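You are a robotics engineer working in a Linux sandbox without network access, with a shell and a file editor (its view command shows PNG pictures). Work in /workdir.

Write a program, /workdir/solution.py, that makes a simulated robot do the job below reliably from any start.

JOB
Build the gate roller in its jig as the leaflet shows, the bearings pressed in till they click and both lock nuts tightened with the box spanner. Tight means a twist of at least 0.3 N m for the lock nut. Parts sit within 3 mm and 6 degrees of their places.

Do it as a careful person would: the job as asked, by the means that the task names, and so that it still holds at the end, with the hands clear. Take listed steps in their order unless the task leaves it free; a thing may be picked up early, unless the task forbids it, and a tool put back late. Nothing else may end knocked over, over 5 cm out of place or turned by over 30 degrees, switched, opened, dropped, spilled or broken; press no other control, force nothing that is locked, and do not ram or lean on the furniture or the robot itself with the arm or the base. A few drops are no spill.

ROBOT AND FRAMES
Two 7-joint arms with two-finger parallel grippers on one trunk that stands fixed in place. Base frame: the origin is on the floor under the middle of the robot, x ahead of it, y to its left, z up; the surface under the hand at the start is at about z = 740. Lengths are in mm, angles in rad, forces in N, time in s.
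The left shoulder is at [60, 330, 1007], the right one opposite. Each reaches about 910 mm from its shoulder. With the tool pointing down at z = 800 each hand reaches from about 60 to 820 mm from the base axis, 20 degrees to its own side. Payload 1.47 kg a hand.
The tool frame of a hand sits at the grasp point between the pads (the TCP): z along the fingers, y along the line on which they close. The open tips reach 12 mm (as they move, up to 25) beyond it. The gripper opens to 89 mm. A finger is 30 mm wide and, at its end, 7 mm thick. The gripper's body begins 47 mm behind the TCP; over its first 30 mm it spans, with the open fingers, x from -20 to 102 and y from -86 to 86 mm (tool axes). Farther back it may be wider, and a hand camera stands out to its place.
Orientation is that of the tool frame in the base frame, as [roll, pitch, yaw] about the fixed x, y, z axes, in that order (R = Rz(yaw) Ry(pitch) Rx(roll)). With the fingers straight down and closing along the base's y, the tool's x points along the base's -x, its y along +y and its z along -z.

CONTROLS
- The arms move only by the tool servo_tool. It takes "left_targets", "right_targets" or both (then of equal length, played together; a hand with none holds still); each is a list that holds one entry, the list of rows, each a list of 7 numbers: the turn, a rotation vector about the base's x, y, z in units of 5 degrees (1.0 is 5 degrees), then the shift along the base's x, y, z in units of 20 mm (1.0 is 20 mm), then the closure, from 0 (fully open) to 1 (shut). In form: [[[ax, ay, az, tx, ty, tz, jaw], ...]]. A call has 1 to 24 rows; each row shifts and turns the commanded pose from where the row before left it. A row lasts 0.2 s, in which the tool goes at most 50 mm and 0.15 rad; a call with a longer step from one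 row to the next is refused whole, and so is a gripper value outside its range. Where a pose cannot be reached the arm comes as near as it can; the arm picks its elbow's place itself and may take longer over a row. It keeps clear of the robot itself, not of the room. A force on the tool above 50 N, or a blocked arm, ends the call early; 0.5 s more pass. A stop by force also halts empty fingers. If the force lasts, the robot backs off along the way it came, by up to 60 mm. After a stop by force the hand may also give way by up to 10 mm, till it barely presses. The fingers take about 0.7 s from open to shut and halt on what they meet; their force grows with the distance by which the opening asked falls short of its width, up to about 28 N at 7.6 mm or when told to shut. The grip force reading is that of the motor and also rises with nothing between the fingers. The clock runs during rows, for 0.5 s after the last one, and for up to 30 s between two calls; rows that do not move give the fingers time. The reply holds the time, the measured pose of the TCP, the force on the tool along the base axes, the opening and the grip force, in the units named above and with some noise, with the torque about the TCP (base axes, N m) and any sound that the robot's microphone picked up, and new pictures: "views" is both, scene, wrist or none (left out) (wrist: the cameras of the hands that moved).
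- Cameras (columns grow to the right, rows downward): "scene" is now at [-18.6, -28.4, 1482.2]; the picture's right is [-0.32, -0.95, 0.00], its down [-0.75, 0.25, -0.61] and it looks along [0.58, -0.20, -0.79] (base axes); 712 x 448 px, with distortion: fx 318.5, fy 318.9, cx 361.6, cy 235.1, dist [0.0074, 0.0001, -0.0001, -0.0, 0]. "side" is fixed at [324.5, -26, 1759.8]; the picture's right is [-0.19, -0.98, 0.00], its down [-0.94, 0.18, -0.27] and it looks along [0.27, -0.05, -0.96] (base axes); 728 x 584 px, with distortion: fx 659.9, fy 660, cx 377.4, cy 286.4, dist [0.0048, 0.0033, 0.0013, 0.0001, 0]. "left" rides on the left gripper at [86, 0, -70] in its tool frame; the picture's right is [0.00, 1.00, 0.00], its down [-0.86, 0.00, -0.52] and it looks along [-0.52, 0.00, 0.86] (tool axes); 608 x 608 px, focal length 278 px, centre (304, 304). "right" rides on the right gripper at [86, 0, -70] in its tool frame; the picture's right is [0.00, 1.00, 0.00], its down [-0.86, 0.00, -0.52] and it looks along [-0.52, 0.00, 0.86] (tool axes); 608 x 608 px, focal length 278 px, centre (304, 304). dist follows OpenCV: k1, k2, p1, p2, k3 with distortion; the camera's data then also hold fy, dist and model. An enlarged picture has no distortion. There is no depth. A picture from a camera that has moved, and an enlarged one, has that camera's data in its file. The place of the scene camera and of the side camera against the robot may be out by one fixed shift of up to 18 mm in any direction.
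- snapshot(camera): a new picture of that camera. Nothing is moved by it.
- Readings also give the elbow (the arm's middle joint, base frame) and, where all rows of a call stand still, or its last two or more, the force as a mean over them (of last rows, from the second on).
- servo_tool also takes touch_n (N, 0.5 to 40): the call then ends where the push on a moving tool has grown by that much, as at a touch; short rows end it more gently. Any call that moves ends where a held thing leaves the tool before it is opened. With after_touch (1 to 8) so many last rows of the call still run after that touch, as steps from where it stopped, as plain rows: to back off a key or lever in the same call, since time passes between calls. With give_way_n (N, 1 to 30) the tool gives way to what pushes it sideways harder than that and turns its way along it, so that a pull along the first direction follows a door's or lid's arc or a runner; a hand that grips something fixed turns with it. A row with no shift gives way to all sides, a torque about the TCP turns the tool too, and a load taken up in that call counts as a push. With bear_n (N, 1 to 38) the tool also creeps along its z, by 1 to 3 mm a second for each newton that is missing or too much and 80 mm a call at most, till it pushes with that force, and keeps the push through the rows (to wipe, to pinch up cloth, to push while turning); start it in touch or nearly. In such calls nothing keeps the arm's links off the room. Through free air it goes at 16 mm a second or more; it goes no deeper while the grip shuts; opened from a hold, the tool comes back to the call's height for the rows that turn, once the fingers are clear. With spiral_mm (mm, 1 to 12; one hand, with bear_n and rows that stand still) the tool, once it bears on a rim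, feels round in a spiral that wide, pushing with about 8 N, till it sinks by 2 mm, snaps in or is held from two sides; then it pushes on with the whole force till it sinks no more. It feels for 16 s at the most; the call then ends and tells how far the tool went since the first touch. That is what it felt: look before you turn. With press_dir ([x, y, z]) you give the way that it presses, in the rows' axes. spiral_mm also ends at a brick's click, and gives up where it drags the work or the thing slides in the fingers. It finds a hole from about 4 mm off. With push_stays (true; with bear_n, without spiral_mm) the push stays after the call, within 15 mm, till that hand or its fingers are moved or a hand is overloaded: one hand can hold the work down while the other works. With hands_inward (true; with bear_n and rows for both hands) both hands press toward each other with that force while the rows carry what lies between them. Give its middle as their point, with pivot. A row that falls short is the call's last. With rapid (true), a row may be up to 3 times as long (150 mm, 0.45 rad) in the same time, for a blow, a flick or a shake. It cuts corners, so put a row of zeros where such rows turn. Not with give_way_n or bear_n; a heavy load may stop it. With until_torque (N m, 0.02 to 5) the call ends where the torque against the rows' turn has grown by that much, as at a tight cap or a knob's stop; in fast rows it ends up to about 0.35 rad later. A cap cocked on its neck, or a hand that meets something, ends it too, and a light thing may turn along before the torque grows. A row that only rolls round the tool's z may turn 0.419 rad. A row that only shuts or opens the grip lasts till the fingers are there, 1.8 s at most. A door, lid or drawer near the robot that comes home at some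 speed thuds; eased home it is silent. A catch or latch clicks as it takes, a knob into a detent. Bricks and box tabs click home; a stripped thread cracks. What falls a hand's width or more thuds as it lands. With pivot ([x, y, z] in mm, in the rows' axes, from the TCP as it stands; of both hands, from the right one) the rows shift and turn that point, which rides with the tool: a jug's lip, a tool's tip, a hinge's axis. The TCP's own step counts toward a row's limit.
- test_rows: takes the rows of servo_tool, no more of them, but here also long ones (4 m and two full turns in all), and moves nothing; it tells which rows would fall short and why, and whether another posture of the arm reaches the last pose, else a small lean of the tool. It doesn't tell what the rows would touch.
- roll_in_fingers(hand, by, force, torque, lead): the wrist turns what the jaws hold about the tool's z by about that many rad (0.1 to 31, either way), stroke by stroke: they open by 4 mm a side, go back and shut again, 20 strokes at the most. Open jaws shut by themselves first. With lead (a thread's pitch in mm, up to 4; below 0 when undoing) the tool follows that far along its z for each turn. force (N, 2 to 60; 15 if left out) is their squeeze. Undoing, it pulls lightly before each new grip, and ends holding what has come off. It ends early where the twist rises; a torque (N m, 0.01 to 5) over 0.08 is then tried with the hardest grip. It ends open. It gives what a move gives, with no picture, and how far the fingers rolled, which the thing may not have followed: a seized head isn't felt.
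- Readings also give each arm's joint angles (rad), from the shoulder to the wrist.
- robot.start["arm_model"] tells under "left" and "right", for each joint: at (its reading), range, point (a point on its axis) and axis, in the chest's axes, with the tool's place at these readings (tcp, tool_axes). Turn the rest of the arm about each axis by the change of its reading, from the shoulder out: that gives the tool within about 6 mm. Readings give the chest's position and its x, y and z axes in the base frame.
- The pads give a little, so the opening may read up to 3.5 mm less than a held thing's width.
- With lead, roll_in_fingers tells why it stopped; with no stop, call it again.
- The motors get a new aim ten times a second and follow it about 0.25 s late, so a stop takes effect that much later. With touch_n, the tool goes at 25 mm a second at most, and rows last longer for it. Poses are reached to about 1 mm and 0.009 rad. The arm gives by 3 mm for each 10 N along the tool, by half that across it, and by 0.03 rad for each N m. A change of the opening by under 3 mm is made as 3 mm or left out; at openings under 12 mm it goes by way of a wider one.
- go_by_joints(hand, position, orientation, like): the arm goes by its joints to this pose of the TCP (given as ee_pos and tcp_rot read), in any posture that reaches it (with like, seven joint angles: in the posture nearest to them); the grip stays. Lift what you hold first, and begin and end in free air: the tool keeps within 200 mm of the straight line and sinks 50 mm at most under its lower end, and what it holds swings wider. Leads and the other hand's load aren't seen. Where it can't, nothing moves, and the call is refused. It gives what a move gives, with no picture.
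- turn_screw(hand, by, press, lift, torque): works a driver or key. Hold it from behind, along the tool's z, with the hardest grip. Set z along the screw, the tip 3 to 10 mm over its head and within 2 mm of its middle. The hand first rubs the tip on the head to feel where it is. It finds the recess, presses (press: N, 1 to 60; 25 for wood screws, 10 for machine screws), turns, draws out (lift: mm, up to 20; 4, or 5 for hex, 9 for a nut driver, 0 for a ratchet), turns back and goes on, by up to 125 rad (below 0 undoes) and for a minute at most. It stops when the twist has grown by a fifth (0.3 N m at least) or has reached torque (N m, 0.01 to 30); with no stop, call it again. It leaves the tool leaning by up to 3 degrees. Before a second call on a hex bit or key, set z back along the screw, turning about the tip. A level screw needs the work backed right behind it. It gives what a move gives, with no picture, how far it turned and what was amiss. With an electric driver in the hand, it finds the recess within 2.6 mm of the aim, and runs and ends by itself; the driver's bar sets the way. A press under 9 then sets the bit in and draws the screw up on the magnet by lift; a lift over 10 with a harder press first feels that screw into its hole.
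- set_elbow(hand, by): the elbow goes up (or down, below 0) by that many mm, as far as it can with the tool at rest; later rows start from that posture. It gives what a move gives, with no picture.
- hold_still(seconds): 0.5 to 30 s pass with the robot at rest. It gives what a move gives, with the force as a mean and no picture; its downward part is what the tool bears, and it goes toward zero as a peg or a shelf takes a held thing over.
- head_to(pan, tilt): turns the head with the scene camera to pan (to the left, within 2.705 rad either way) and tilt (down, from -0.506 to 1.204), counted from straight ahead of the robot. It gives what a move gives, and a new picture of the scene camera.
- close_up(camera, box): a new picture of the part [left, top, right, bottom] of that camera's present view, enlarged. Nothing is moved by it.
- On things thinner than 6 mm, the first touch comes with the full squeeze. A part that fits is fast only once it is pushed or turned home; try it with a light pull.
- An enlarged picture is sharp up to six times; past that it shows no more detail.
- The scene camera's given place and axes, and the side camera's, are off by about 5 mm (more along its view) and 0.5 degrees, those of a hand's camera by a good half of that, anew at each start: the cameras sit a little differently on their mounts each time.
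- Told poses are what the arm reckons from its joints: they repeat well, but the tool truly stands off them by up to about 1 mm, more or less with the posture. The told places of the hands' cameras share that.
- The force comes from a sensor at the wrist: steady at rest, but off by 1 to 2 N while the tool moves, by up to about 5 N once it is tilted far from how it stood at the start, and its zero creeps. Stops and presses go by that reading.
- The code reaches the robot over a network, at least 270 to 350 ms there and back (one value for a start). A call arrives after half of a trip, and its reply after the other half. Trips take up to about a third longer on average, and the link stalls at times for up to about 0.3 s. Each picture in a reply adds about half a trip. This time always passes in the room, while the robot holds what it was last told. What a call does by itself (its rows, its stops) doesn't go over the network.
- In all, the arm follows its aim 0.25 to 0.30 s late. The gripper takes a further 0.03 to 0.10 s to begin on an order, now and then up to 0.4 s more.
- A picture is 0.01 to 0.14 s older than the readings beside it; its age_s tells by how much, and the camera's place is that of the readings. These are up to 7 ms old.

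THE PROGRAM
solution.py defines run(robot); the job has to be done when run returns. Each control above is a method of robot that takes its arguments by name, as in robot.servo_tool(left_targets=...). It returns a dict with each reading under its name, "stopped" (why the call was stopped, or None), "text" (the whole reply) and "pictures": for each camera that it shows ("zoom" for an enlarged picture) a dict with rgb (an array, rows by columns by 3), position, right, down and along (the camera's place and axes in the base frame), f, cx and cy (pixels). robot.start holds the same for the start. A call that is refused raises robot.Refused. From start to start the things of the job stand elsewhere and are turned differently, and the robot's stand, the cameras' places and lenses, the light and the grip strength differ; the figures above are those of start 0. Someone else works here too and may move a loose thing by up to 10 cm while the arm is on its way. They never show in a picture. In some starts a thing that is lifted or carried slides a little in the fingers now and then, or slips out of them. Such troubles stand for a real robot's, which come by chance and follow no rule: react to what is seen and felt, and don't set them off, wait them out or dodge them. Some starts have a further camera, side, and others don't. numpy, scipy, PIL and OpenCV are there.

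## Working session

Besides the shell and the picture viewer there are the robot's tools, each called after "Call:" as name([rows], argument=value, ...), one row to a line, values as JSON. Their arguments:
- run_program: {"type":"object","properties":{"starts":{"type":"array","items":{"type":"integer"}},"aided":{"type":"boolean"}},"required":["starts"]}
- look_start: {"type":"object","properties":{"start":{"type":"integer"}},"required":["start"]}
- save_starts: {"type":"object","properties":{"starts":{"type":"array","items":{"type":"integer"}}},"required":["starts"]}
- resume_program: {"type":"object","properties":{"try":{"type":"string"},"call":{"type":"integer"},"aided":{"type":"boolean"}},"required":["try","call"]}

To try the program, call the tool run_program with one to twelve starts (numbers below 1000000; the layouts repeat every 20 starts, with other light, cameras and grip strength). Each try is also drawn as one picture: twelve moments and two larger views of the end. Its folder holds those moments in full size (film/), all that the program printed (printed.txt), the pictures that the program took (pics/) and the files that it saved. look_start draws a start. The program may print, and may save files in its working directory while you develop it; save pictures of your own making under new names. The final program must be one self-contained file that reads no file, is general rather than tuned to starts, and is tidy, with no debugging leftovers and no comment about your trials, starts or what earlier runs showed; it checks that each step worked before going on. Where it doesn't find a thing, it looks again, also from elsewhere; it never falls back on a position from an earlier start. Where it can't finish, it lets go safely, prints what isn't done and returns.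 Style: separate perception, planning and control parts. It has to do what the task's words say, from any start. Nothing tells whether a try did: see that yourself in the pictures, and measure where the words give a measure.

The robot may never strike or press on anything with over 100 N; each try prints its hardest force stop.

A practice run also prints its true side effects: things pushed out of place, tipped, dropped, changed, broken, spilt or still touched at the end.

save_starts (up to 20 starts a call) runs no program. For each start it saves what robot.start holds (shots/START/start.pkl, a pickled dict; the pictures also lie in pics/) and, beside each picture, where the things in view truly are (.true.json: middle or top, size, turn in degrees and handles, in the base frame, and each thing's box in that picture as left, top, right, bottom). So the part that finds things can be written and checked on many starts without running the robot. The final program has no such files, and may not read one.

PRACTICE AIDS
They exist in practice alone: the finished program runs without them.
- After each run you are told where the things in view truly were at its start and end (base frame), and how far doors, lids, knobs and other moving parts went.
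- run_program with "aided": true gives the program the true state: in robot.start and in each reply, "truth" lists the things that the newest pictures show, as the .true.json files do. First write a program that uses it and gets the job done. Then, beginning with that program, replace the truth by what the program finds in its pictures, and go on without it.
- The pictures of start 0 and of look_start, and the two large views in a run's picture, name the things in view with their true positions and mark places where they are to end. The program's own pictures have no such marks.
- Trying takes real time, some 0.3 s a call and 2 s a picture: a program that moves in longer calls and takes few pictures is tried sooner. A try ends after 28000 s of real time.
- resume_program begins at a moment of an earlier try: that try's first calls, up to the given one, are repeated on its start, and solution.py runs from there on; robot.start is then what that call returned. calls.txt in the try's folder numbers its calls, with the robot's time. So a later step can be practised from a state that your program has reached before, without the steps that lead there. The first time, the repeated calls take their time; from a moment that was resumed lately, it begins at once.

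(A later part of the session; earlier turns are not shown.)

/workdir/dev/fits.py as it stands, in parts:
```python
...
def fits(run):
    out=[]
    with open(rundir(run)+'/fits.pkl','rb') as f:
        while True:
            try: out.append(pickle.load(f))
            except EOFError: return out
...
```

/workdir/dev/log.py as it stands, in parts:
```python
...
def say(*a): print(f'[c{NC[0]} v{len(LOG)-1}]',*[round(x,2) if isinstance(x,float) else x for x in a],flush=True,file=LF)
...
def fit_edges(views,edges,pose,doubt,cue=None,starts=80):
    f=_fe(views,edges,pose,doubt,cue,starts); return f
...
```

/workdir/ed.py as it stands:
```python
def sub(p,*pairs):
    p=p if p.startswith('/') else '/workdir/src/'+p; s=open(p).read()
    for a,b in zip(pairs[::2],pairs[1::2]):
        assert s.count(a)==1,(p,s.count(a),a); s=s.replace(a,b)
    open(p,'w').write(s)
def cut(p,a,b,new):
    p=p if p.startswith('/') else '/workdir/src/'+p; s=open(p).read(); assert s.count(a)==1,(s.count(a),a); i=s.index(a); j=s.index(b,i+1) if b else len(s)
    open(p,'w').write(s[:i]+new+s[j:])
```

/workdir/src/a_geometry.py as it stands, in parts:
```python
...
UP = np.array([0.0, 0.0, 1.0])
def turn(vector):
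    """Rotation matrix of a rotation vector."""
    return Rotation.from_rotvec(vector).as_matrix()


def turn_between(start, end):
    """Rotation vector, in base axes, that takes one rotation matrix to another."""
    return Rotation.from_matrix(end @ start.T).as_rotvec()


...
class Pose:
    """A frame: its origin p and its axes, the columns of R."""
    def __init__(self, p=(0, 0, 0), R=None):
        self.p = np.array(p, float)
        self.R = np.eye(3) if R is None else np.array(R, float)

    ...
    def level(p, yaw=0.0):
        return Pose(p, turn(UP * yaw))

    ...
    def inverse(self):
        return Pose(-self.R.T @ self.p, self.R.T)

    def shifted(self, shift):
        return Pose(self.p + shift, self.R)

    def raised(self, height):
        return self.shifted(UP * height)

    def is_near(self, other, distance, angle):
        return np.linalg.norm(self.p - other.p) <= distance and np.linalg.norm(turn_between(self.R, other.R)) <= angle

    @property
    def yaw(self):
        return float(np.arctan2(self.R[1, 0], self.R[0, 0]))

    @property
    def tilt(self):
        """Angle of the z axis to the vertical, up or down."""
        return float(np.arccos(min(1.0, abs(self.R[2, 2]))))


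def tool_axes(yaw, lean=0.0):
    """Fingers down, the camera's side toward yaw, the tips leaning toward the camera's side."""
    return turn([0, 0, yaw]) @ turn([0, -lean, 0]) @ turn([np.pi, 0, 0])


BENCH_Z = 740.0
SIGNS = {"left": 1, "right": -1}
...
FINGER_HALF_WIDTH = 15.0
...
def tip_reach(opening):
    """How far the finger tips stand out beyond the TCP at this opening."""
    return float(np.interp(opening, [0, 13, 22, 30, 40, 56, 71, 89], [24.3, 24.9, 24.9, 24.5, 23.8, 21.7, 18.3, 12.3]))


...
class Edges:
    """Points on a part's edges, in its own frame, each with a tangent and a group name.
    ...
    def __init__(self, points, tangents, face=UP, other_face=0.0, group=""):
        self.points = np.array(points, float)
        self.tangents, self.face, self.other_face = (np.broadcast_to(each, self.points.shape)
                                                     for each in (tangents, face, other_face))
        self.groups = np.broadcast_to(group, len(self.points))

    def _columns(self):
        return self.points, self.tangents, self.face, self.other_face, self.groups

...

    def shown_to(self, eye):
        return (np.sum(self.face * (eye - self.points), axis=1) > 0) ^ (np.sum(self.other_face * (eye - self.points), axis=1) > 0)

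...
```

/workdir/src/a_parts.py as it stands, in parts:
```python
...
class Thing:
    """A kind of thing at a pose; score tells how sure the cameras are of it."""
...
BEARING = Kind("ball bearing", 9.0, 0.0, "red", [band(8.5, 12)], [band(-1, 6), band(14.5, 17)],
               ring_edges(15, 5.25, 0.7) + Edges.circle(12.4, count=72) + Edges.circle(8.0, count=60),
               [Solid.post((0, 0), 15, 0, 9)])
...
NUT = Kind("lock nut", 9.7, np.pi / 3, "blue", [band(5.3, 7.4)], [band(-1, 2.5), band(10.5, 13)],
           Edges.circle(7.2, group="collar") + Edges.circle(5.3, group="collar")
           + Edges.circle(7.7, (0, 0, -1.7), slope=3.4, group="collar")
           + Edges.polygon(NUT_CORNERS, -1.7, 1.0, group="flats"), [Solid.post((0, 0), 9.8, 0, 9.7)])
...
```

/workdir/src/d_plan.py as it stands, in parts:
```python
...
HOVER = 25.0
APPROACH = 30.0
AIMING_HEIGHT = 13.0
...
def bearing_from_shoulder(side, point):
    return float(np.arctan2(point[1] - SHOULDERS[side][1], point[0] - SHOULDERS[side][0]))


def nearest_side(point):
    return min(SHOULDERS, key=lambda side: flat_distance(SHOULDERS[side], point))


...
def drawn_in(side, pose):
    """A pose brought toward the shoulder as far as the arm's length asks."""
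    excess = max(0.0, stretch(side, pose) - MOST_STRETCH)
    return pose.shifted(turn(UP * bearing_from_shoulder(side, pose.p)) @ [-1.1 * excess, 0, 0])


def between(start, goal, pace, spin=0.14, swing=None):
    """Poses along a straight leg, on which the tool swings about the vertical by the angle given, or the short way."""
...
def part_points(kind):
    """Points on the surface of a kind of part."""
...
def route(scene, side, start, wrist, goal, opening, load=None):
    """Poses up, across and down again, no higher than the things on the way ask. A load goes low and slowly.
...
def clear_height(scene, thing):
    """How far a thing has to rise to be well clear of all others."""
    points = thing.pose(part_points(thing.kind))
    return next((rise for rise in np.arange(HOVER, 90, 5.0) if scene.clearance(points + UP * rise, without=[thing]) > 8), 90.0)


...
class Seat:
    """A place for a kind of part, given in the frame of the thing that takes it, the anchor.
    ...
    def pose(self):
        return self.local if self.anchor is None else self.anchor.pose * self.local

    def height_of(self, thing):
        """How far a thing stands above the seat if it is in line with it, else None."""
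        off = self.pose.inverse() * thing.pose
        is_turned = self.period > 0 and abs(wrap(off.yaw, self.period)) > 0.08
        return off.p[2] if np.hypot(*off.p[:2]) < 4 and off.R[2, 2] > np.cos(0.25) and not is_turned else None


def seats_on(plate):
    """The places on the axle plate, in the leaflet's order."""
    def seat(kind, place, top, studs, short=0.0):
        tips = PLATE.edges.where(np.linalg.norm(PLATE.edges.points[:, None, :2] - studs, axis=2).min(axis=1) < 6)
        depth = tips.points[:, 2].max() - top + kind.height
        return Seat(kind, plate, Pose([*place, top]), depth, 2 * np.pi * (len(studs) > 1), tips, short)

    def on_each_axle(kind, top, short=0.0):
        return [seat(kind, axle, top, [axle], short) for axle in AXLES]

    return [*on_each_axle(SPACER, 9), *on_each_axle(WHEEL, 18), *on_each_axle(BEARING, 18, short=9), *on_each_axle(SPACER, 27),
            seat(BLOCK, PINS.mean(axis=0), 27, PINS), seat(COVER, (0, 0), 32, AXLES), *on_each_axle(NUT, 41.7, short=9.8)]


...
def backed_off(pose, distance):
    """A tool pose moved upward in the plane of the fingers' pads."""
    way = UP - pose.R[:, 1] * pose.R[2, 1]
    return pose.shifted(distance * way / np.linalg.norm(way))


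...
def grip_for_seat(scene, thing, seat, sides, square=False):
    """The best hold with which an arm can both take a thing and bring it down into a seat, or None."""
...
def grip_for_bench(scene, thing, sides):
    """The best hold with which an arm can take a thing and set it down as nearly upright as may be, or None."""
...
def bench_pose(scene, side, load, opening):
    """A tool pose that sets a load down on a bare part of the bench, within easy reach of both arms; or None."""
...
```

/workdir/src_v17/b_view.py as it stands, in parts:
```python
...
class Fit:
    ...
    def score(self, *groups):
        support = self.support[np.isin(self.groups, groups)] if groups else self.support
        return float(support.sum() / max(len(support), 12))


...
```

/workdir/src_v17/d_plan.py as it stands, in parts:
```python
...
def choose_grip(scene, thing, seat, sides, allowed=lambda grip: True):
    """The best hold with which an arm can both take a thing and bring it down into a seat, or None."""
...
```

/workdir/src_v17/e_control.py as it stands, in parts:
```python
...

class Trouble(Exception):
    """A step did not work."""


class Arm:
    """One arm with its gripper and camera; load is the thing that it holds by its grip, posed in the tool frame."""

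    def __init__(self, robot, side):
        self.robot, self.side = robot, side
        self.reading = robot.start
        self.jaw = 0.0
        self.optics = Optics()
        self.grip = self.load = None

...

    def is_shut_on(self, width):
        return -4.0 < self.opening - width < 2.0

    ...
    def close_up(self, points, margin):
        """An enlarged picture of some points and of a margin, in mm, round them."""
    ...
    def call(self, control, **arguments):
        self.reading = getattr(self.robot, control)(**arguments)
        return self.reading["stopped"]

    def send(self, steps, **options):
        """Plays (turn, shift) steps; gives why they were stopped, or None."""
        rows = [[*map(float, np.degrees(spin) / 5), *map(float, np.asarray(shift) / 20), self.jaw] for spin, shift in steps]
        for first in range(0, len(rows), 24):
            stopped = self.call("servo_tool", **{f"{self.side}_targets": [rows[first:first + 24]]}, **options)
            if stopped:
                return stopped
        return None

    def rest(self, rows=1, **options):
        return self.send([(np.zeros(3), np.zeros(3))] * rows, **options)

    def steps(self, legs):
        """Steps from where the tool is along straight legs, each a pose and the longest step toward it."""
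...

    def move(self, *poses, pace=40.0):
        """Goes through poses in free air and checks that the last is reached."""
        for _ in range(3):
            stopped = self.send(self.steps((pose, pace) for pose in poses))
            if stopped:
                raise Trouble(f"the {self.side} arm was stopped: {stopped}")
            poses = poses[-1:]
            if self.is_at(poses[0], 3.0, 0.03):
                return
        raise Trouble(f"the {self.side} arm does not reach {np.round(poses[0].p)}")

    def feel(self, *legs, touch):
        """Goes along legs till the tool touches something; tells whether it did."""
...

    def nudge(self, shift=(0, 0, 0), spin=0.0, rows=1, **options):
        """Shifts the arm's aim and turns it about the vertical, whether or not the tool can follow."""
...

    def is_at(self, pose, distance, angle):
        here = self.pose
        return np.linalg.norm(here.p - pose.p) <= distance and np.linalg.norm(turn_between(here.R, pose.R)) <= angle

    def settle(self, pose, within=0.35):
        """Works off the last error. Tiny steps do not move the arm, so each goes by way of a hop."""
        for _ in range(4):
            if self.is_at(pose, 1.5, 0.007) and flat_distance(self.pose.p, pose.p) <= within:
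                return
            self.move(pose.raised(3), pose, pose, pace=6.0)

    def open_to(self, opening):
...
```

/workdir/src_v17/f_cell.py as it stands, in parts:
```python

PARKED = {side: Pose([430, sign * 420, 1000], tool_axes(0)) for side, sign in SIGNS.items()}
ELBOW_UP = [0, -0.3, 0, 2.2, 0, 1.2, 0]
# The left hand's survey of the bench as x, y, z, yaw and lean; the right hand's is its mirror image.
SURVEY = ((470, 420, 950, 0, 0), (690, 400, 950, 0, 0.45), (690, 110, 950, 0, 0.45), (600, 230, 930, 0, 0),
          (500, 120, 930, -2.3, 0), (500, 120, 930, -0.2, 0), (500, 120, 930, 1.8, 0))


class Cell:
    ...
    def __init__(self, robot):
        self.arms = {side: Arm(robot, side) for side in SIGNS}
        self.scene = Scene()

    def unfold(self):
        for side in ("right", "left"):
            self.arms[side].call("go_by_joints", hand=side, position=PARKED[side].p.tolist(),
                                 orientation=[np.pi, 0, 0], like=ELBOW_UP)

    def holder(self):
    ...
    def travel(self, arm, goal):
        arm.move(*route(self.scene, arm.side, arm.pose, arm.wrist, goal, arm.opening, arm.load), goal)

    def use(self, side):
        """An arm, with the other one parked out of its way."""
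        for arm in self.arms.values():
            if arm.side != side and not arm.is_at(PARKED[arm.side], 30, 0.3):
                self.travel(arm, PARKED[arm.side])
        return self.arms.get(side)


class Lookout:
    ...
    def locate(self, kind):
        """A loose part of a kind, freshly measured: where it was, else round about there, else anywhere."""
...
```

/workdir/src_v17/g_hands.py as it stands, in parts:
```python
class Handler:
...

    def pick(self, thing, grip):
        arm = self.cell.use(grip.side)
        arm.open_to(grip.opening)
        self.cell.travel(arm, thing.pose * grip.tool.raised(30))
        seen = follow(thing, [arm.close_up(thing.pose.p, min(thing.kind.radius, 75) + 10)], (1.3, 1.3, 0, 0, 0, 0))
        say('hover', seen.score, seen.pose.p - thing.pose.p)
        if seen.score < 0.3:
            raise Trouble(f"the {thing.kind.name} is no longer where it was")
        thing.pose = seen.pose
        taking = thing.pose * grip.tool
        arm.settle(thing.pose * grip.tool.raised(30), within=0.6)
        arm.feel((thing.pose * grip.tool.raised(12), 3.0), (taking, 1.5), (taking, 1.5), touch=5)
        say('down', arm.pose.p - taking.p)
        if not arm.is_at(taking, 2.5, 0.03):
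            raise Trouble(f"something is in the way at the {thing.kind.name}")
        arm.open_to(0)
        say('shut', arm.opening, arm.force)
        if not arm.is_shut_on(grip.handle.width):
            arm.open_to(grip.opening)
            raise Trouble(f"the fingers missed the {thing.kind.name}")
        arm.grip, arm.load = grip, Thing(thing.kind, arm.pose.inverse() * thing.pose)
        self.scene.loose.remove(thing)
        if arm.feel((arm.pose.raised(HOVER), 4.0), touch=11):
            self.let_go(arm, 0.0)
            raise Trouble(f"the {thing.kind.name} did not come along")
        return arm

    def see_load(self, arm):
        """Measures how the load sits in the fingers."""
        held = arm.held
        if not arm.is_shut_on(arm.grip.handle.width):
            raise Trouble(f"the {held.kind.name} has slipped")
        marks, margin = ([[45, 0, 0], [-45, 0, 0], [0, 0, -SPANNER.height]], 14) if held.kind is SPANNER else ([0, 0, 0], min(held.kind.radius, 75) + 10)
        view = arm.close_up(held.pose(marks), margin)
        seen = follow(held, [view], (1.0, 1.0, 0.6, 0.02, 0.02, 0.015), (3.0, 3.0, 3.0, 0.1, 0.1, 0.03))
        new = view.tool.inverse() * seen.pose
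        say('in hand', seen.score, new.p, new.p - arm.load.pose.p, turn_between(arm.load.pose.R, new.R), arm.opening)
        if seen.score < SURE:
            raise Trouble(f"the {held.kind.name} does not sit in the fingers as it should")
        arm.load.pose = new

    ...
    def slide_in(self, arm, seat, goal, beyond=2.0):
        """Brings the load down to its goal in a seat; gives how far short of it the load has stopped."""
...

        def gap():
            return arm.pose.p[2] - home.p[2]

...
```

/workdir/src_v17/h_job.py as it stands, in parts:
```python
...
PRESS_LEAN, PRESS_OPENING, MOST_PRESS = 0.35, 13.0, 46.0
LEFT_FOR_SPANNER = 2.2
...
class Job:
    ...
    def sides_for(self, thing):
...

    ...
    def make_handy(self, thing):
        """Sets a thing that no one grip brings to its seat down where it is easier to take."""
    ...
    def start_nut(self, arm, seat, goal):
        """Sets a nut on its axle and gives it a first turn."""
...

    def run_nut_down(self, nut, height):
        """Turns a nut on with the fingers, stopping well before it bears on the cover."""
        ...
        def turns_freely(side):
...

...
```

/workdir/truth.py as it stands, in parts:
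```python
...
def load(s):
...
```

```bash
cd /workdir && cat src/h_job.py dev/log.py dev/ld.py dev/fits.py build.sh last.sh ed.py
```

```text
# =============================================================================
# The job
# =============================================================================

MOST_MOVES = 12
PRESS_LEAN, PRESS_OPENING, MOST_PRESS = 0.35, 13.0, 46.0
LEFT_FOR_SPANNER = 2.2
STROKE = 2.6
TIGHTENING_TORQUE, ENOUGH_TORQUE = 0.5, 0.42


class Job:
    def __init__(self, robot):
        self.cell = Cell(robot)
        self.scene, self.lookout, self.handler = self.cell.scene, Lookout(self.cell), Handler(self.cell)
        self.setbacks = (Trouble, robot.Refused)

    def persist(self, step, *arguments):
        """Repeats a step until it gives a result, freeing the hands after each setback."""
        for _ in range(MOST_MOVES):
            try:
                result = step(*arguments)
                if result:
                    return result
            except self.setbacks as setback:
                print(f"Setback: {setback}")
                say('SETBACK', setback)
                self.free_hands()
        raise Trouble("it did not work in several attempts")

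    def free_hands(self):
        for _ in range(3):
            try:
                return self.handler.recover()
            except self.setbacks as setback:
                print(f"Setback: {setback}")
                say('SETBACK', setback)

    def sides_for(self, thing):
        return sorted(SIGNS, key=lambda side: side != nearest_side(thing.pose.p))

    # ----- parts

    def make_handy(self, thing):
        """Sets a thing that no one grip brings to its seat down where it is easier to take."""
        seat = self.handler.resting_place(thing)
        grip = choose_grip(self.scene, thing, seat, self.sides_for(thing))
        say('handy', grip)
        if grip is None:
            raise Trouble(f"there is no way to take the {thing.kind.name}")
        self.handler.put(self.handler.pick(thing, grip), seat, grip.goal)

    def bring(self, thing, seat):
        grip = choose_grip(self.scene, thing, seat, self.sides_for(thing), lambda grip: grip.is_square or thing.kind is not NUT)
        say(grip)
        if grip is None:
            self.make_handy(thing)
        elif thing.kind is NUT:
            self.start_nut(self.handler.pick(thing, grip), seat, grip.goal)
        else:
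            self.handler.put(self.handler.pick(thing, grip), seat, grip.goal)

    def build_in(self, seat):
        """One move toward a filled seat; gives the part once it is seen to sit there."""
        thing = self.lookout.locate(seat.kind)
        height = seat.height_of(thing)
        say('height', height)
        if height is not None and height > LEFT_FOR_SPANNER + 1.5 and seat.kind is NUT:
            self.run_nut_down(thing, height)
        elif height is not None and abs(height) < {NUT: LEFT_FOR_SPANNER + 1.5, BEARING: 10.0}.get(seat.kind, 2.5):
            if seat.kind is BEARING:
                self.press_bearing(seat, thing)
            self.scene.loose.remove(thing)
            self.scene.built.append(Thing(thing.kind, Pose.level([*thing.pose.p[:2], seat.pose.p[2]], thing.pose.yaw)))
            return self.scene.built[-1]
        else:
            self.bring(thing, seat)
        return None

    def press_bearing(self, seat, bearing):
        """Presses with the corners of the leaning finger tips, one each side of the axle, so that none bears on the wheel."""
        arm = self.cell.use(nearest_side(bearing.pose.p))
        axes = tool_axes(bearing_from_shoulder(arm.side, bearing.pose.p), PRESS_LEAN)
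        home = Pose([*bearing.pose.p[:2], seat.pose.p[2]] - axes @ [-FINGER_HALF_WIDTH, 0, tip_reach(PRESS_OPENING)], axes)
        arm.open_to(PRESS_OPENING)
        self.cell.travel(arm, home.raised(34))
        arm.settle(home.raised(34))
        arm.feel((home.raised(5), 2.5), (home.raised(-4), 1.0), touch=4)
        say('press touch', arm.pose.p - home.p, arm.opening)
        if arm.pose.p[2] - home.p[2] > 12:
            raise Trouble("the fingers do not get down to the bearing")
        unloaded, pushed, clicked = arm.force, np.zeros(3), False
        while not clicked and (arm.force - unloaded)[2] < MOST_PRESS - 3 and pushed[2] > -50:
            step = np.array([*0.25 * (arm.force - unloaded)[:2], -3.0 if (arm.force - unloaded)[2] < 25 else -1.5])
            if arm.nudge(step):
                raise Trouble("the press on the bearing was stopped")
            pushed, clicked = pushed + step, "snap" in arm.heard or "click" in arm.heard
        say('pressed', clicked, arm.force, pushed, arm.pose.p - home.p)
        arm.nudge(-pushed, rows=4)
        clicked = clicked or "snap" in arm.heard
        arm.move(home.raised(38), pace=10.0)
        if not clicked:
            raise Trouble("the bearing did not click")

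    # ----- nuts

    def start_nut(self, arm, seat, goal):
        """Sets a nut on its axle and gives it a first turn."""
        if self.handler.slide_in(arm, seat, goal) > 2.0:
            raise Trouble("the nut does not sit on its axle")
        arm.call("roll_in_fingers", hand=arm.side, by=2 * np.pi, force=15, lead=THREAD_PITCH)
        self.handler.let_go(arm, HOVER)

    def run_nut_down(self, nut, height):
        """Turns a nut on with the fingers, stopping well before it bears on the cover."""
        arm = self.cell.use(nearest_side(nut.pose.p))
        hold = Pose([0, 0, tip_reach(17) - 8.0], tool_axes(0))
        taking = min((pose * hold for pose in same_poses(Pose.level(nut.pose.p, nut.pose.yaw), NUT.period)),
                     key=lambda pose: awkwardness(arm.side, pose))
        arm.open_to(26)
        self.cell.travel(arm, taking.raised(18))
        arm.settle(taking.raised(18))
        if arm.feel((taking, 2.0), (taking, 2.0), touch=5):
            raise Trouble("the fingers do not get round the nut")
        angle = 2 * np.pi * (height - LEFT_FOR_SPANNER) / THREAD_PITCH
        arm.call("roll_in_fingers", hand=arm.side, by=min(angle, 25.0), force=15, lead=THREAD_PITCH)
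        arm.move(arm.pose.raised(HOVER), pace=10.0)

    def socket_seat(self, seat, nut):
        """The spanner's place on a nut: its handle across two flats, its socket just clear of the cover."""
        height = seat.pose.p[2] - NUT.height + SPANNER.height + 1.5
        return Seat(SPANNER, None, Pose.level([*nut.pose.p[:2], height], nut.pose.yaw + np.pi / 6), 12.0, NUT.period)

    def spanner_for(self, seat):
        """One move toward an arm that holds the spanner and reaches a seat with it; gives that arm once there is one."""
        def turns_freely(side):
            return stretch(side, Pose(seat.pose.p, tool_axes(0)).raised(36)) <= MOST_STRETCH

        arm = self.cell.holder()
        if arm is not None:
            return arm if turns_freely(arm.side) else self.handler.set_aside(arm)
        spanner = self.lookout.locate(SPANNER)
        grip = choose_grip(self.scene, spanner, seat, [side for side in self.sides_for(spanner) if turns_freely(side)],
                           lambda grip: grip.is_square)
        return self.handler.pick(spanner, grip) if grip else self.make_handy(spanner)

    def tighten(self, seat, nut):
        """One move toward a tight nut, mostly a stroke of the spanner; tells whether the nut is tight."""
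        arm = self.spanner_for(self.socket_seat(seat, nut))
        if arm is None:
            return False

        def wound_back(socket):
            return min(same_poses(socket.pose, socket.period),
                       key=lambda goal: abs(wrist_turn(arm.side, goal * arm.load.pose.inverse()) - STROKE + 0.4))

        over = (wound_back(self.socket_seat(seat, nut)) * arm.load.pose.inverse()).raised(HOVER)
        self.cell.travel(arm, sight_pose(self.scene, arm.side, over, arm.opening, arm.load, nut.pose(NUT.edges.points[::8])))
        seen = measure(NUT, [arm.close_up(nut.pose.p, 22)], nut.pose.p)
        say('nut', seen)
        if seen is None or seat.height_of(seen) is None:
            raise Trouble("the nut does not show on its axle")
        nut.pose = Pose.level([*seen.pose.p[:2], nut.pose.p[2]], seen.pose.yaw)
        socket = self.socket_seat(seat, nut)
        if self.handler.slide_in(arm, socket, wound_back(socket), beyond=0.0) > 2.5:
            raise Trouble("the spanner does not go over the nut")
        twist = self.stroke(arm)
        if arm.feel((arm.pose.raised(HOVER), 4.0), touch=12):
            raise Trouble("the spanner does not come off the nut")
        return twist >= ENOUGH_TORQUE

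    def stroke(self, arm):
        """Turns the spanner on a nut as far as the wrist goes or till the nut is tight; gives the twist at the end."""
        start, unloaded, foot = arm.pose, arm.torque[2], Pose(arm.held.pose([0, 0, -SPANNER.height]))
        poses = [turned(foot, -angle) * foot.inverse() * start for angle in np.arange(0.07, arm.wrist + STROKE, 0.07)]
        if not arm.send(arm.steps((pose, 10.0) for pose in poses), until_torque=0.15):
            arm.rest()
        twist = arm.torque[2] - unloaded
        for step in range(30):
            if twist >= TIGHTENING_TORQUE or arm.wrist < -MOST_WRIST_TURN or (step > 2 and twist < 0.12):
                break
            arm.nudge(spin=-0.04)
            twist = arm.torque[2] - unloaded
            say('twist', twist, arm.pose, arm.opening, arm.force)
        for _ in range(8):
            arm.nudge(spin=0.03)
            if arm.torque[2] - unloaded < 0.04:
                break
        return twist

    def put_spanner_back(self, seat):
        """One move toward the spanner on its stand; tells whether it is seen there."""
        if self.cell.holder() is None:
            height = seat.height_of(self.lookout.locate(SPANNER))
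            if height is not None and abs(height) < 4.0:
                return True
        arm = self.spanner_for(seat)
        if arm is not None:
            self.handler.put(arm, seat, min(same_poses(seat.pose, seat.period),
                                            key=lambda goal: awkwardness(arm.side, goal * arm.load.pose.inverse())))
        return False

    def do(self):
        self.cell.unfold()
        self.lookout.first_survey()
        jig = self.lookout.measure_board(JIG, self.scene.fixtures[JIG].pose)
        plate = self.persist(self.build_in, Seat(PLATE, jig, Pose([0, 0, JIG_FLOOR + 5]), 8.0, 2 * np.pi, JIG.edges))
        seats = seats_on(plate)
        parts = []
        for seat in seats:
            parts.append(self.persist(self.build_in, seat))
            save_state(self.cell, str(len(parts)))
        self.finish(seats[-2:], parts[-2:])

    def finish(self, seats, nuts):
        for seat, nut in zip(seats, nuts):
            self.persist(self.tighten, seat, nut)
        stand = self.scene.fixtures[SPANNER_STAND]
        self.persist(self.put_spanner_back, Seat(SPANNER, stand, Pose([0, 0, SPANNER.height]), PEG_HEIGHT, np.pi, SPANNER_STAND.edges))
        self.cell.use(None)
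        print("Done.")


def run(robot):
    Job(robot).do()


import pickle, time
np.set_printoptions(precision=2,suppress=True,linewidth=200)
LOG=[]; TAG=['']; NC=[0]; VERB=[False]
_vinit=View.__init__
def _vi(self,picture,mount,opening):
    _vinit(self,picture,mount,opening)
    d={k:v for k,v in picture.items() if k!='rgb'}
    d['jpg']=cv2.imencode('.jpg',self.rgb[...,::-1],[cv2.IMWRITE_JPEG_QUALITY,97,cv2.IMWRITE_JPEG_SAMPLING_FACTOR,cv2.IMWRITE_JPEG_SAMPLING_FACTOR_444])[1]
    d['mount']=(mount.mount.p,mount.mount.R); d['wood']=mount.wood; d['oid']=id(mount); d['tag']=TAG[0]; d['opening']=opening; self.n=len(LOG); LOG.append(1); NC[0]+=1
    with open('views.pkl','ab') as f: pickle.dump(d,f)
View.__init__=_vi
Thing.__repr__=lambda t:f"<{t.kind.name} {t.pose.p} y{np.degrees(t.pose.yaw):.1f} t{np.degrees(t.pose.tilt):.1f} s{t.score:.2f}>"
Pose.__repr__=lambda t:f"<{t.p} y{np.degrees(t.yaw):.1f} t{np.degrees(t.tilt):.1f}>"
Grip.__repr__=lambda g:f"<grip {g.side} w{g.handle.width} {g.tool} c{g.cost:.2f} goal {g.goal}>"
LF=open('log.txt','a')
def say(*a): print(f'[c{NC[0]} v{len(LOG)-1}]',*[round(x,2) if isinstance(x,float) else x for x in a],flush=True,file=LF)
_call=Arm.call
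def _c(self,control,**k):
    r=_call(self,control,**k); NC[0]+=1
    known=('time','stopped','text','pictures','truth')
    extra={a:b for a,b in self.reading.items() if a not in known and not a.startswith(('left_','right_','chest','head','left joints','right joints','stopped'))}
    if r or extra or VERB[0]: say('  >',control,{a:b for a,b in k.items() if 'targets' not in a},r and r.split('; the commanded')[0],extra or '',self.pose,self.force,self.torque,self.opening)
    return r
Arm.call=_c
_fe=fit_edges
def fit_edges(views,edges,pose,doubt,cue=None,starts=80):
    f=_fe(views,edges,pose,doubt,cue,starts); return f
def _logged(name):
    fn=globals()[name]
    def plain(x):
        if isinstance(x,View): return ('V',x.n)
        if isinstance(x,Thing): return ('T',x.kind.name,x.pose.p,x.pose.R,x.score)
        if isinstance(x,Fit): return ('T',PLATE.name,x.pose.p,x.pose.R,x.score())
        if isinstance(x,Pose): return ('P',x.p,x.R)
        if isinstance(x,Kind): return ('K',x.name)
        if isinstance(x,list): return [plain(y) for y in x]
        return x
    def w(*a,**k):
        r=fn(*a,**k)
        with open('fits.pkl','ab') as f: pickle.dump((name,plain(list(a)),{x:plain(y) for x,y in k.items()},plain(r)),f)
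        return r
    globals()[name]=w
for _n in ('measure','follow'): _logged(_n)
KINDS={k.name:k for k in (SPACER,BEARING,WHEEL,NUT,BLOCK,COVER,PLATE,SPANNER,JIG,RACK,NUT_STAND,LEAFLET,SPANNER_STAND)}
def save_state(F,name):
    F.arms['left'].rest(); T=lambda t:t and (t.kind.name,t.pose.p,t.pose.R,t.score)
    pickle.dump(dict(f=[T(t) for t in F.scene.fixtures.values()],l=[T(t) for t in F.scene.loose],b=[T(t) for t in F.scene.built],nc=NC[0],
        a={s:(a.optics.mount.p,a.optics.mount.R,a.optics.wood,a.jaw,T(a.load)) for s,a in F.arms.items()}),open(f'state_{name}.pkl','wb'))
    say('STATE',name)
def load_state(F,path):
    d=pickle.load(open(path,'rb')); T=lambda t:t and Thing(KINDS[t[0]],Pose(t[1],t[2]),t[3])
    F.scene.fixtures={KINDS[t[0]]:T(t) for t in d['f']}; F.scene.loose=[T(t) for t in d['l']]; F.scene.built=[T(t) for t in d['b']]; NC[0]=d['nc']
    for s,(p,R,w,j,l) in d['a'].items(): a=F.arms[s]; a.optics.mount=Pose(p,R); a.optics.wood=w; a.jaw=j; a.load=T(l)
import glob,pickle,sys,os
exec(''.join(open(f).read() for f in sorted(glob.glob('/workdir/src/*.py'))))
np.set_printoptions(precision=2,suppress=True,linewidth=200)
sys.path.insert(0,'/workdir')
from mont import mont
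import truth
def rundir(n): return sorted(glob.glob(f'/workdir/runs/{int(n):03d}_*'))[0] if not os.path.isdir(str(n)) else n
def views(run,which=None):
    out=[]; O={}
    def OP(d):
        o=O.setdefault(d.get('oid',len(out)),Optics()); o.mount=Pose(*d['mount']); o.wood=d.get('wood',o.wood); return o
    with open(rundir(run)+'/views.pkl','rb') as f:
        while True:
            try: d=pickle.load(f)
            except EOFError: break
            if which is not None and len(out) not in which: OP(d); out.append(None); continue
            d['rgb']=cv2.imdecode(d['jpg'],1)[...,::-1]; v=View(d,OP(d),d.get('opening',88.8)); v.tag=d['tag']; v.n=len(out); out.append(v)
    return out
def show(ims,cols=3,w=None,out='/workdir/v/m.png'): mont([np.ascontiguousarray(i[...,::-1]) for i in ims],out,cols,w)
def grid(pl,g=10,gain=1.5):
    im=np.clip(pl.rgb*float(gain),0,255).astype(np.uint8)
    for k in range(-30,31):
        x=int(round(pl.middle[0]+k*g/pl.step)); y=int(round(pl.middle[1]+k*g/pl.step))
        if 0<=x<im.shape[1]: im[::4,x]=(0,255,255) if k else (255,0,0)
        if 0<=y<im.shape[0]: im[y,::4]=(0,255,255) if k else (255,0,0)
    return im

def draw(v,edges,pose,im=None,col=(0,255,255),gain=1.4):
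    if im is None: im=np.clip(v.rgb*gain,0,255).astype(np.uint8)
    for p in v.project(pose(edges.points)):
        if abs(p).max()<2000: cv2.circle(im,tuple(np.round(p*16).astype(int).tolist()),16,col,-1,cv2.LINE_AA,4)
    return im
def survey(s,run='006'):
    d=f'/workdir/runs/{run}_start{s}'; V=views(d); T,M=pickle.load(open(d+'/truth.pkl','rb'))
    for k,side in enumerate(('left','right')):
        o=Optics(Pose(*M[side]),wood_colour(V[7*k:7*k+7]))
        for v in V:
            if 7*k<=v.n<7*k+7 or np.allclose(v.optics.mount.p,o.mount.p): v.optics=o
    return V,T
class Plan(Grid):
    def __init__(s,v,f,h,st): Grid.__init__(s,f,h,st); s.rgb=s.redraw(v,v.rgb)
import sys; sys.path.insert(0,'/workdir/dev')
from ld import *
KINDS={k.name:k for k in globals().values() if isinstance(k,Kind)}
def fits(run):
    out=[]
    with open(rundir(run)+'/fits.pkl','rb') as f:
        while True:
            try: out.append(pickle.load(f))
            except EOFError: return out
def vis(v,t,im=None,col=(0,255,255)):
    e=t.kind.edges; e=e.where(e.shown_to(t.pose.inverse()(v.camera.p))&~behind_gripper(v.tool,v.camera.p,v.opening,t.pose(e.points))); return draw(v,e,t.pose,im,col)
if __name__=='__main__':
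    run=sys.argv[1]; ns=[int(a) for a in sys.argv[2].split(',')]; V=views(run,set(ns)); F=fits(run); ims=[]
    for n in ns:
        im=np.clip(V[n].rgb*1.4,0,255).astype(np.uint8)
        for name,a,k,r in F:
            if r is not None and any(isinstance(x,list) and ('V',n) in x for x in a): im=vis(V[n],Thing(KINDS[r[1]],Pose(r[2],r[3])),im)
        ims.append(im)
    show(ims,min(len(ims),int(sys.argv[3]) if len(sys.argv)>3 else 3),int(sys.argv[4]) if len(sys.argv)>4 else 450)
#!/bin/bash
cd /workdir; cat src/*.py "$@" > solution.py; python3 -m py_compile solution.py && wc -l solution.py
#!/bin/bash
cat $(ls -d /workdir/runs/* | tail -1)/log.txt | cut -c1-${1:-220}
def sub(p,*pairs):
    p=p if p.startswith('/') else '/workdir/src/'+p; s=open(p).read()
    for a,b in zip(pairs[::2],pairs[1::2]):
        assert s.count(a)==1,(p,s.count(a),a); s=s.replace(a,b)
    open(p,'w').write(s)
def cut(p,a,b,new):
    p=p if p.startswith('/') else '/workdir/src/'+p; s=open(p).read(); assert s.count(a)==1,(s.count(a),a); i=s.index(a); j=s.index(b,i+1) if b else len(s)
    open(p,'w').write(s[:i]+new+s[j:])
```

```bash
cd /workdir && cat > /tmp/e.py <<'EOF'
import sys; sys.path.insert(0,'/workdir')
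from ed import *
sub('e_control.py',
'''    def __init__(self, robot, side):
        self.robot, self.side = robot, side
''','''    def __init__(self, robot, side, sounds):
        self.robot, self.side, self.sounds = robot, side, sounds
''',
'''    @property
    def heard(self):
        return str(self.reading.get("heard", ""))

''','',
'''        self.reading = getattr(self.robot, control)(**arguments)
''','''        self.reading = getattr(self.robot, control)(**arguments)
        if self.reading.get("heard"):
            self.sounds.append(str(self.reading["heard"]))
''',
'''        for _ in range(3):
            stopped = self.send(self.steps((pose, pace) for pose in poses))
''','''        unloaded = self.force
        for _ in range(3):
            stopped = self.send(self.steps((pose, pace) for pose in poses))
''',
'''            if self.is_at(poses[0], 3.0, 0.03):
                return
''','''            if self.pose.is_near(poses[0], 3.0, 0.03):
                return
            if np.linalg.norm(self.force - unloaded) > 8:
                raise Trouble(f"the {self.side} hand has met something")
''',
'''    def is_at(self, pose, distance, angle):
        here = self.pose
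        return np.linalg.norm(here.p - pose.p) <= distance and np.linalg.norm(turn_between(here.R, pose.R)) <= angle

''','',
'self.is_at(pose, 1.5, 0.007)','self.pose.is_near(pose, 1.5, 0.007)',
'''    def is_shut_on(self, width):''','''    @property
    def is_parked(self):
        return self.pose.is_near(PARKED[self.side], 30, 0.3)

    def is_shut_on(self, width):''',
'''

class Trouble(Exception):''','''
PARKED = {side: Pose([430, sign * 420, 1000], tool_axes(0)) for side, sign in SIGNS.items()}
ELBOW_UP = [0, -0.3, 0, 2.2, 0, 1.2, 0]


class Trouble(Exception):''',
'''    def send(self, steps, **options):''','''    def unfold(self):
        """Goes by the joints to the parking place, into the posture from which all other moves start."""
        self.call("go_by_joints", hand=self.side, position=PARKED[self.side].p.tolist(), orientation=[np.pi, 0, 0], like=ELBOW_UP)

    def send(self, steps, **options):''')
sub('f_cell.py',
'''PARKED = {side: Pose([430, sign * 420, 1000], tool_axes(0)) for side, sign in SIGNS.items()}
ELBOW_UP = [0, -0.3, 0, 2.2, 0, 1.2, 0]
''','',
'''        self.arms = {side: Arm(robot, side) for side in SIGNS}
''','''        self.sounds = []
        self.arms = {side: Arm(robot, side, self.sounds) for side in SIGNS}
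''',
'''            self.arms[side].call("go_by_joints", hand=side, position=PARKED[side].p.tolist(),
                                 orientation=[np.pi, 0, 0], like=ELBOW_UP)
''','''            self.arms[side].unfold()

    def has_heard_click(self):
        return any("snap" in sound or "click" in sound for sound in self.sounds)
''',
'''        arm.move(*route(self.scene, arm.side, arm.pose, arm.wrist, goal, arm.opening, arm.load), goal)
''','''        way = route(self.scene, arm.side, arm.pose, arm.wrist, goal, arm.opening, arm.load)
        arm.move(*way, *between(way[-1], goal, 12.0))
''',
'not arm.is_at(PARKED[arm.side], 30, 0.3)','not arm.is_parked')
sub('a_geometry.py',
'''    def shown_to(self, eye):''','''    def posed(self, pose):
        return Edges(pose(self.points), *(each @ pose.R.T for each in self._columns()[1:4]), self.groups)

    def shown_to(self, eye):''')
open('/workdir/src/c_find.py','a').write('''

def realign(thing, view):
    """A thing shifted on its level to where one more view shows it."""
    edges = thing.kind.edges.posed(Pose(R=thing.pose.R))
    fit = fit_edges([view], edges, Pose(thing.pose.p), (1.3, 1.3, 0, 0, 0, 0), starts=120)
    return Thing(thing.kind, Pose(fit.pose.p, thing.pose.R), fit.score())
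''')
sub('d_plan.py','on_each_axle(BEARING, 18, short=9)','on_each_axle(BEARING, 18, short=6.2)')
cut('g_hands.py','    def pick(self, thing, grip):','    def see_load','''    def grasp(self, thing, grip):
        """Shuts a hand on a thing. The hold counts as failed until the thing is in the fingers."""
        arm, name = self.cell.use(grip.side), thing.kind.name
        self.scene.failed_holds.append(thing.pose * grip.tool)
        arm.open_to(grip.opening)
        self.cell.travel(arm, backed_off(thing.pose * grip.tool, APPROACH))
        seen = realign(thing, arm.close_up(thing.pose(part_points(thing.kind)), 8))
        say('hover', seen.score, seen.pose.p - thing.pose.p)
        if seen.score < 0.3:
            raise Trouble(f"the {name} is no longer where it was")
        thing.pose = seen.pose
        taking = thing.pose * grip.tool
        arm.settle(backed_off(taking, APPROACH), within=0.6)
        arm.feel((backed_off(taking, 12), 3.0), (taking, 1.5), (taking, 1.5), touch=5)
        say('down', arm.pose.p - taking.p)
        if not arm.pose.is_near(taking, 2.5, 0.03):
            raise Trouble(f"something is in the way at the {name}")
        arm.open_to(0)
        say('shut', arm.opening, arm.force)
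        if not arm.is_shut_on(grip.handle.width):
            arm.open_to(grip.opening)
            raise Trouble(f"the fingers missed the {name}")
        arm.grip, arm.load = grip, Thing(thing.kind, arm.pose.inverse() * thing.pose)
        self.scene.loose.remove(thing)
        self.scene.failed_holds.pop()
        return arm

    def pick(self, thing, grip):
        arm = self.grasp(thing, grip)
        if arm.feel((arm.pose.raised(clear_height(self.scene, thing)), 4.0), touch=11):
            self.scene.failed_holds.append(thing.pose * grip.tool)
            arm.feel((thing.pose * grip.tool, 2.0), touch=14)
            self.let_go(arm, 0.0)
            raise Trouble(f"the {thing.kind.name} did not come along")
        return arm

''')
cut('g_hands.py','''
        def gap():''',None,'''        return self.lower(arm, home, depth, beyond)

    def lower(self, arm, home, depth, beyond):
        """Feels the tool down to a pose, searching round if the load stops on the mouth, which lies at this depth above it."""
        def gap():
            return arm.pose.p[2] - home.p[2]

        for touch in (6, 9, 9, 12):
            arm.feel(*((home.raised(height), pace) for height, pace in ((depth - 4, 1.0), (3, 3.0), (-beyond, 1.0))
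                       if -beyond <= height < gap()), touch=touch)
            say('slide', arm.pose.p - home.p, depth, arm.force)
            if gap() < 1.6 or not arm.is_shut_on(arm.grip.handle.width):
                break
            if touch > 6 and gap() > depth - 3:
                arm.rest(3, bear_n=8, spiral_mm=3, press_dir=[0, 0, -1])
                say('spiral', arm.pose.p - home.p, arm.force)
                home = Pose([*arm.pose.p[:2], home.p[2]], home.R)
        return gap()

    def let_go(self, arm, rise, play=6.0):
        """Opens the fingers and draws them up; the load becomes a loose thing again."""
        thing = arm.held
        arm.open_to(arm.grip.handle.width + play)
        arm.grip = arm.load = None
        self.scene.loose.insert(0, thing)
        arm.move(drawn_in(arm.side, arm.pose.raised(rise)), pace=10.0)

    def put(self, arm, seat, goal):
        gap = self.slide_in(arm, seat, goal)
        if gap > max(2.5, seat.depth - seat.short - 3):
            raise Trouble(f"the {seat.kind.name} does not go into its place")
        self.let_go(arm, max(seat.depth - seat.short, 10) + AIMING_HEIGHT - gap)

    def push_down(self, thing, grip):
        """Takes hold of a part that hangs on its way into a seat, and leads it on."""
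        arm, height = self.grasp(thing, grip), thing.pose.p[2] - grip.goal.p[2]
        gap = self.lower(arm, arm.pose.raised(-height), np.inf, 2.0)
        self.let_go(arm, height - gap + HOVER)

    def set_aside(self, arm):
        """Sets the load down on a bare part of the bench, as nearly upright as the hold allows."""
        home = bench_pose(self.scene, arm.side, arm.load, arm.opening)
        say('aside', home, arm.load)
        if home is None:
            raise Trouble(f"there is no room to set the {arm.load.kind.name} down")
        self.cell.travel(arm, home.raised(20))
        arm.feel((home.raised(5), 3.0), (home.raised(-3), 1.0), touch=5)
        say('set', arm.pose.p - home.p)
        self.let_go(arm, APPROACH, arm.grip.handle.play)

    def recover(self):
        """After a step has failed: both hands end free and empty."""
        for arm in self.cell.arms.values():
            if arm.load is not None and arm.opening < 3.0:
                lost, arm.grip, arm.load = arm.held, None, None
                self.scene.loose.insert(0, Thing(lost.kind, Pose([*lost.pose.p[:2], BENCH_Z + lost.kind.height], lost.pose.R)))
            if not arm.is_parked:
                arm.feel((drawn_in(arm.side, backed_off(arm.pose, APPROACH)), 5.0), touch=14)
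            if arm.load is not None:
                self.set_aside(arm)
''')
cut('h_job.py','    def make_handy(self, thing):','    # ----- nuts','''    def make_handy(self, thing):
        """Sets a thing that no one grip brings to its seat down where, and how, it is easier to take."""
        grip = grip_for_bench(self.scene, thing, self.sides_for(thing))
        say('handy', grip)
        if grip is None:
            raise Trouble(f"there is no way to take the {thing.kind.name}")
        self.handler.set_aside(self.handler.pick(thing, grip))

    def bring(self, thing, seat):
        grip = grip_for_seat(self.scene, thing, seat, self.sides_for(thing), square=thing.kind is NUT)
        say(grip)
        if grip is None:
            self.make_handy(thing)
        elif thing.kind is NUT:
            self.start_nut(self.handler.pick(thing, grip), seat, grip.goal)
        else:
            self.handler.put(self.handler.pick(thing, grip), seat, grip.goal)

    def ease_down(self, thing, seat):
        """A part that hangs above its seat is led on down, since pulling at it could lift the whole work."""
        thing.pose = Pose.level(thing.pose.p, thing.pose.yaw)
        below = Seat(thing.kind, None, thing.pose.raised(-seat.height_of(thing)), seat.short, 2 * np.pi, short=seat.short)
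        grip = grip_for_seat(self.scene, thing, below, self.sides_for(thing))
        say('ease', grip)
        if grip is None:
            raise Trouble(f"there is no way to take the {thing.kind.name}")
        self.handler.push_down(thing, grip)

    def build_in(self, seat):
        """One move toward a filled seat; gives the part once it is seen to sit there."""
        thing = self.lookout.locate(seat.kind)
        height = seat.height_of(thing)
        say('height', height)
        if height is None or height < -4.0:
            self.bring(thing, seat)
        elif seat.kind is NUT and height > LEFT_FOR_SPANNER + 1.5:
            self.run_nut_down(thing, height)
        elif seat.kind is not NUT and height > seat.short + 2.5:
            self.ease_down(thing, seat)
        else:
            if seat.kind is BEARING:
                self.press_bearing(seat, thing)
            self.cell.sounds.clear()
            self.scene.loose.remove(thing)
            self.scene.built.append(Thing(thing.kind, Pose.level([*thing.pose.p[:2], seat.pose.p[2]], thing.pose.yaw)))
            return self.scene.built[-1]
        return None

    def press_bearing(self, seat, bearing):
        """Presses with the corners of the leaning finger tips, one each side of the axle, so that none bears on the wheel."""
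        arm = self.cell.use(nearest_side(bearing.pose.p))
        axes = tool_axes(bearing_from_shoulder(arm.side, bearing.pose.p), PRESS_LEAN)
        home = Pose([*bearing.pose.p[:2], seat.pose.p[2]] - axes @ [-FINGER_HALF_WIDTH, 0, tip_reach(PRESS_OPENING)], axes)
        arm.open_to(PRESS_OPENING)
        self.cell.travel(arm, home.raised(34))
        arm.settle(home.raised(34))
        unloaded, pushed = arm.force, np.zeros(3)
        self.walk_in(arm, home)
        while not self.cell.has_heard_click() and (arm.force - unloaded)[2] < MOST_PRESS and pushed[2] > -50:
            step = np.array([*0.25 * (arm.force - unloaded)[:2], -3.0 if (arm.force - unloaded)[2] < 25 else -1.5])
            pushed = np.zeros(3) if arm.nudge(step) else pushed + step
            if not pushed.any():
                break
        say('pressed', self.cell.has_heard_click(), arm.force, pushed, arm.pose.p - home.p)
        arm.nudge(-pushed, rows=4)
        arm.move(home.raised(38), pace=10.0)
        if not self.cell.has_heard_click():
            raise Trouble("the bearing did not click")

    @staticmethod
    def walk_in(arm, home):
        """Gets the finger tips down on a bearing that lies square in its wheel. A cocked one is tapped in by its edges."""
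        ahead = turn(UP * home.yaw) @ [8.0, 0, 0]
        for touch in (6, 10, 16, 16):
            arm.feel((home.raised(11), 3.0), (home.raised(-4), 1.0), touch=4)
            say('press touch', arm.pose.p - home.p, arm.opening)
            if arm.pose.p[2] - home.p[2] > 12:
                raise Trouble("the fingers do not get down to the bearing")
            if arm.pose.p[2] - home.p[2] < 3.2:
                return
            for spot in (home.shifted(ahead), home.shifted(-ahead)):
                arm.move(arm.pose.raised(3), spot.raised(12), pace=5.0)
                arm.feel((spot.raised(-10), 1.0), touch=touch)
                say('tap', arm.pose.p - spot.p, arm.force)
            arm.move(arm.pose.raised(3), home.raised(13), pace=5.0)
        raise Trouble("the bearing sticks on its way into the wheel")

''')
sub('h_job.py','''choose_grip(self.scene, spanner, seat, [side for side in self.sides_for(spanner) if turns_freely(side)],
                           lambda grip: grip.is_square)''','''grip_for_seat(self.scene, spanner, seat, [side for side in self.sides_for(spanner) if turns_freely(side)], square=True)''',
'0.35, 13.0, 46.0','0.35, 13.0, 43.0')
sub('/workdir/dev/log.py',"('measure','follow')","('measure','follow','realign')","c{g.cost:.2f} goal","lean {g.lean} c{g.cost:.2f} goal")
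sub('/workdir/dev/fits.py',"any(isinstance(x,list) and ('V',n) in x for x in a)","any((isinstance(x,list) and ('V',n) in x) or (isinstance(x,tuple) and x[0]=='V' and x[1]==n) for x in a)")
EOF
python3 /tmp/e.py && ./build.sh dev/log.py; ls runs/017_start203 runs/017_start204; grep -n "inspect\|handy" runs/017_start203/log.txt | tail -4 | cut -c1-200; grep -n "inspect\|handy" runs/017_start204/log.txt | head -4 | cut -c1-200; cat dev/t4.py; cat truth.py | head -30
```

```text
1865 solution.py
runs/017_start203:
calls.txt
film
film.png
fits.pkl
log.txt
pics
printed.txt
solution.py
state_1.pkl
state_10.pkl
state_11.pkl
state_2.pkl
state_3.pkl
state_4.pkl
state_5.pkl
state_6.pkl
state_7.pkl
state_8.pkl
state_9.pkl
views.pkl

runs/017_start204:
calls.txt
film
film.png
fits.pkl
log.txt
pics
printed.txt
solution.py
views.pkl
250:[c475 v116] inspect <lock nut [ 773.73 -231.54  763.88] y0.9 t26.5 s0.86> <lock nut [ 773.65 -231.6   763.82] y0.7 t26.4 s0.93>
253:[c475 v116] handy None
255:[c480 v118] inspect <lock nut [ 773.65 -231.6   763.82] y0.7 t26.4 s0.93> <lock nut [ 773.73 -231.4   764.37] y0.9 t26.7 s0.95>
258:[c480 v118] handy None
23:[c40 v17] inspect <axle plate [712. 240. 760.] y90.8 t0.0 s0.98> <cover plate [710.02 239.15 767.99] y-90.0 t1.2 s0.62>
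24:[c45 v19] inspect <axle plate [736. -21. 760.] y58.8 t0.0 s0.91> <axle plate [740.43 -20.1  755.47] y57.7 t22.1 s0.72>
27:[c45 v19] handy None
29:[c50 v21] inspect <axle plate [740.43 -20.1  755.47] y57.7 t22.1 s0.72> <axle plate [740.52 -20.06 755.68] y57.7 t22.1 s0.78>
from ld import *
import ld,time
for s in (100,101,102,104,107,110,113,117):
    V,T=survey(s); V=V[:14]; print('==',s); t0=time.time()
    sp=[t for t in T if t['name']=='box spanner']
    sp=np.array(sp[0]['centre'][:2]) if sp else np.array([600,340])
    L=match(LEAFLET,V,[640,0,741],(330,640),most=1)[0]
    for k,off in ((JIG,(30,-390)),(RACK,(115,-150)),(NUT_STAND,(170,-615))):
        print('  ',k.name,end=': ')
        for g in match(k,V,[640,0,752],(330,640),L,most=4):
            f=fit_board(k,V,g.pose); e=f.pose.p[:2]-sp-off
            print(f'{g.score:.2f}/{f.score:.2f}',*([e,round(np.degrees(f.pose.yaw),1)] if abs(e).max()<15 else []),end=' | ')
        print()
    print(round(time.time()-t0,1))
import json,glob
def load(s):
    T={}
    for f in glob.glob(f'/workdir/shots/{s}/pics/*.true.json'):
        for t in json.load(open(f))['things']:
            T[(t['name'],tuple(t['centre']))]=t
    return [T[k] for k in sorted(T)]
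if __name__=='__main__':
    for s in range(20):
        T=load(s)
        print('==',s,len(T))
        print('; '.join(f"{t['name'].split()[0][:3]}{t['name'].split()[1][:2]} {t['centre'][0]:.0f},{t['centre'][1]:.0f},{t['centre'][2]:.0f}"+(f" y{t['yaw']:.0f}" if t['name'] in('axle plate','stem block','cover plate','box spanner') else '')+(f" T{t['tilt']}" if t['tilt'] else '') for t in T))
```

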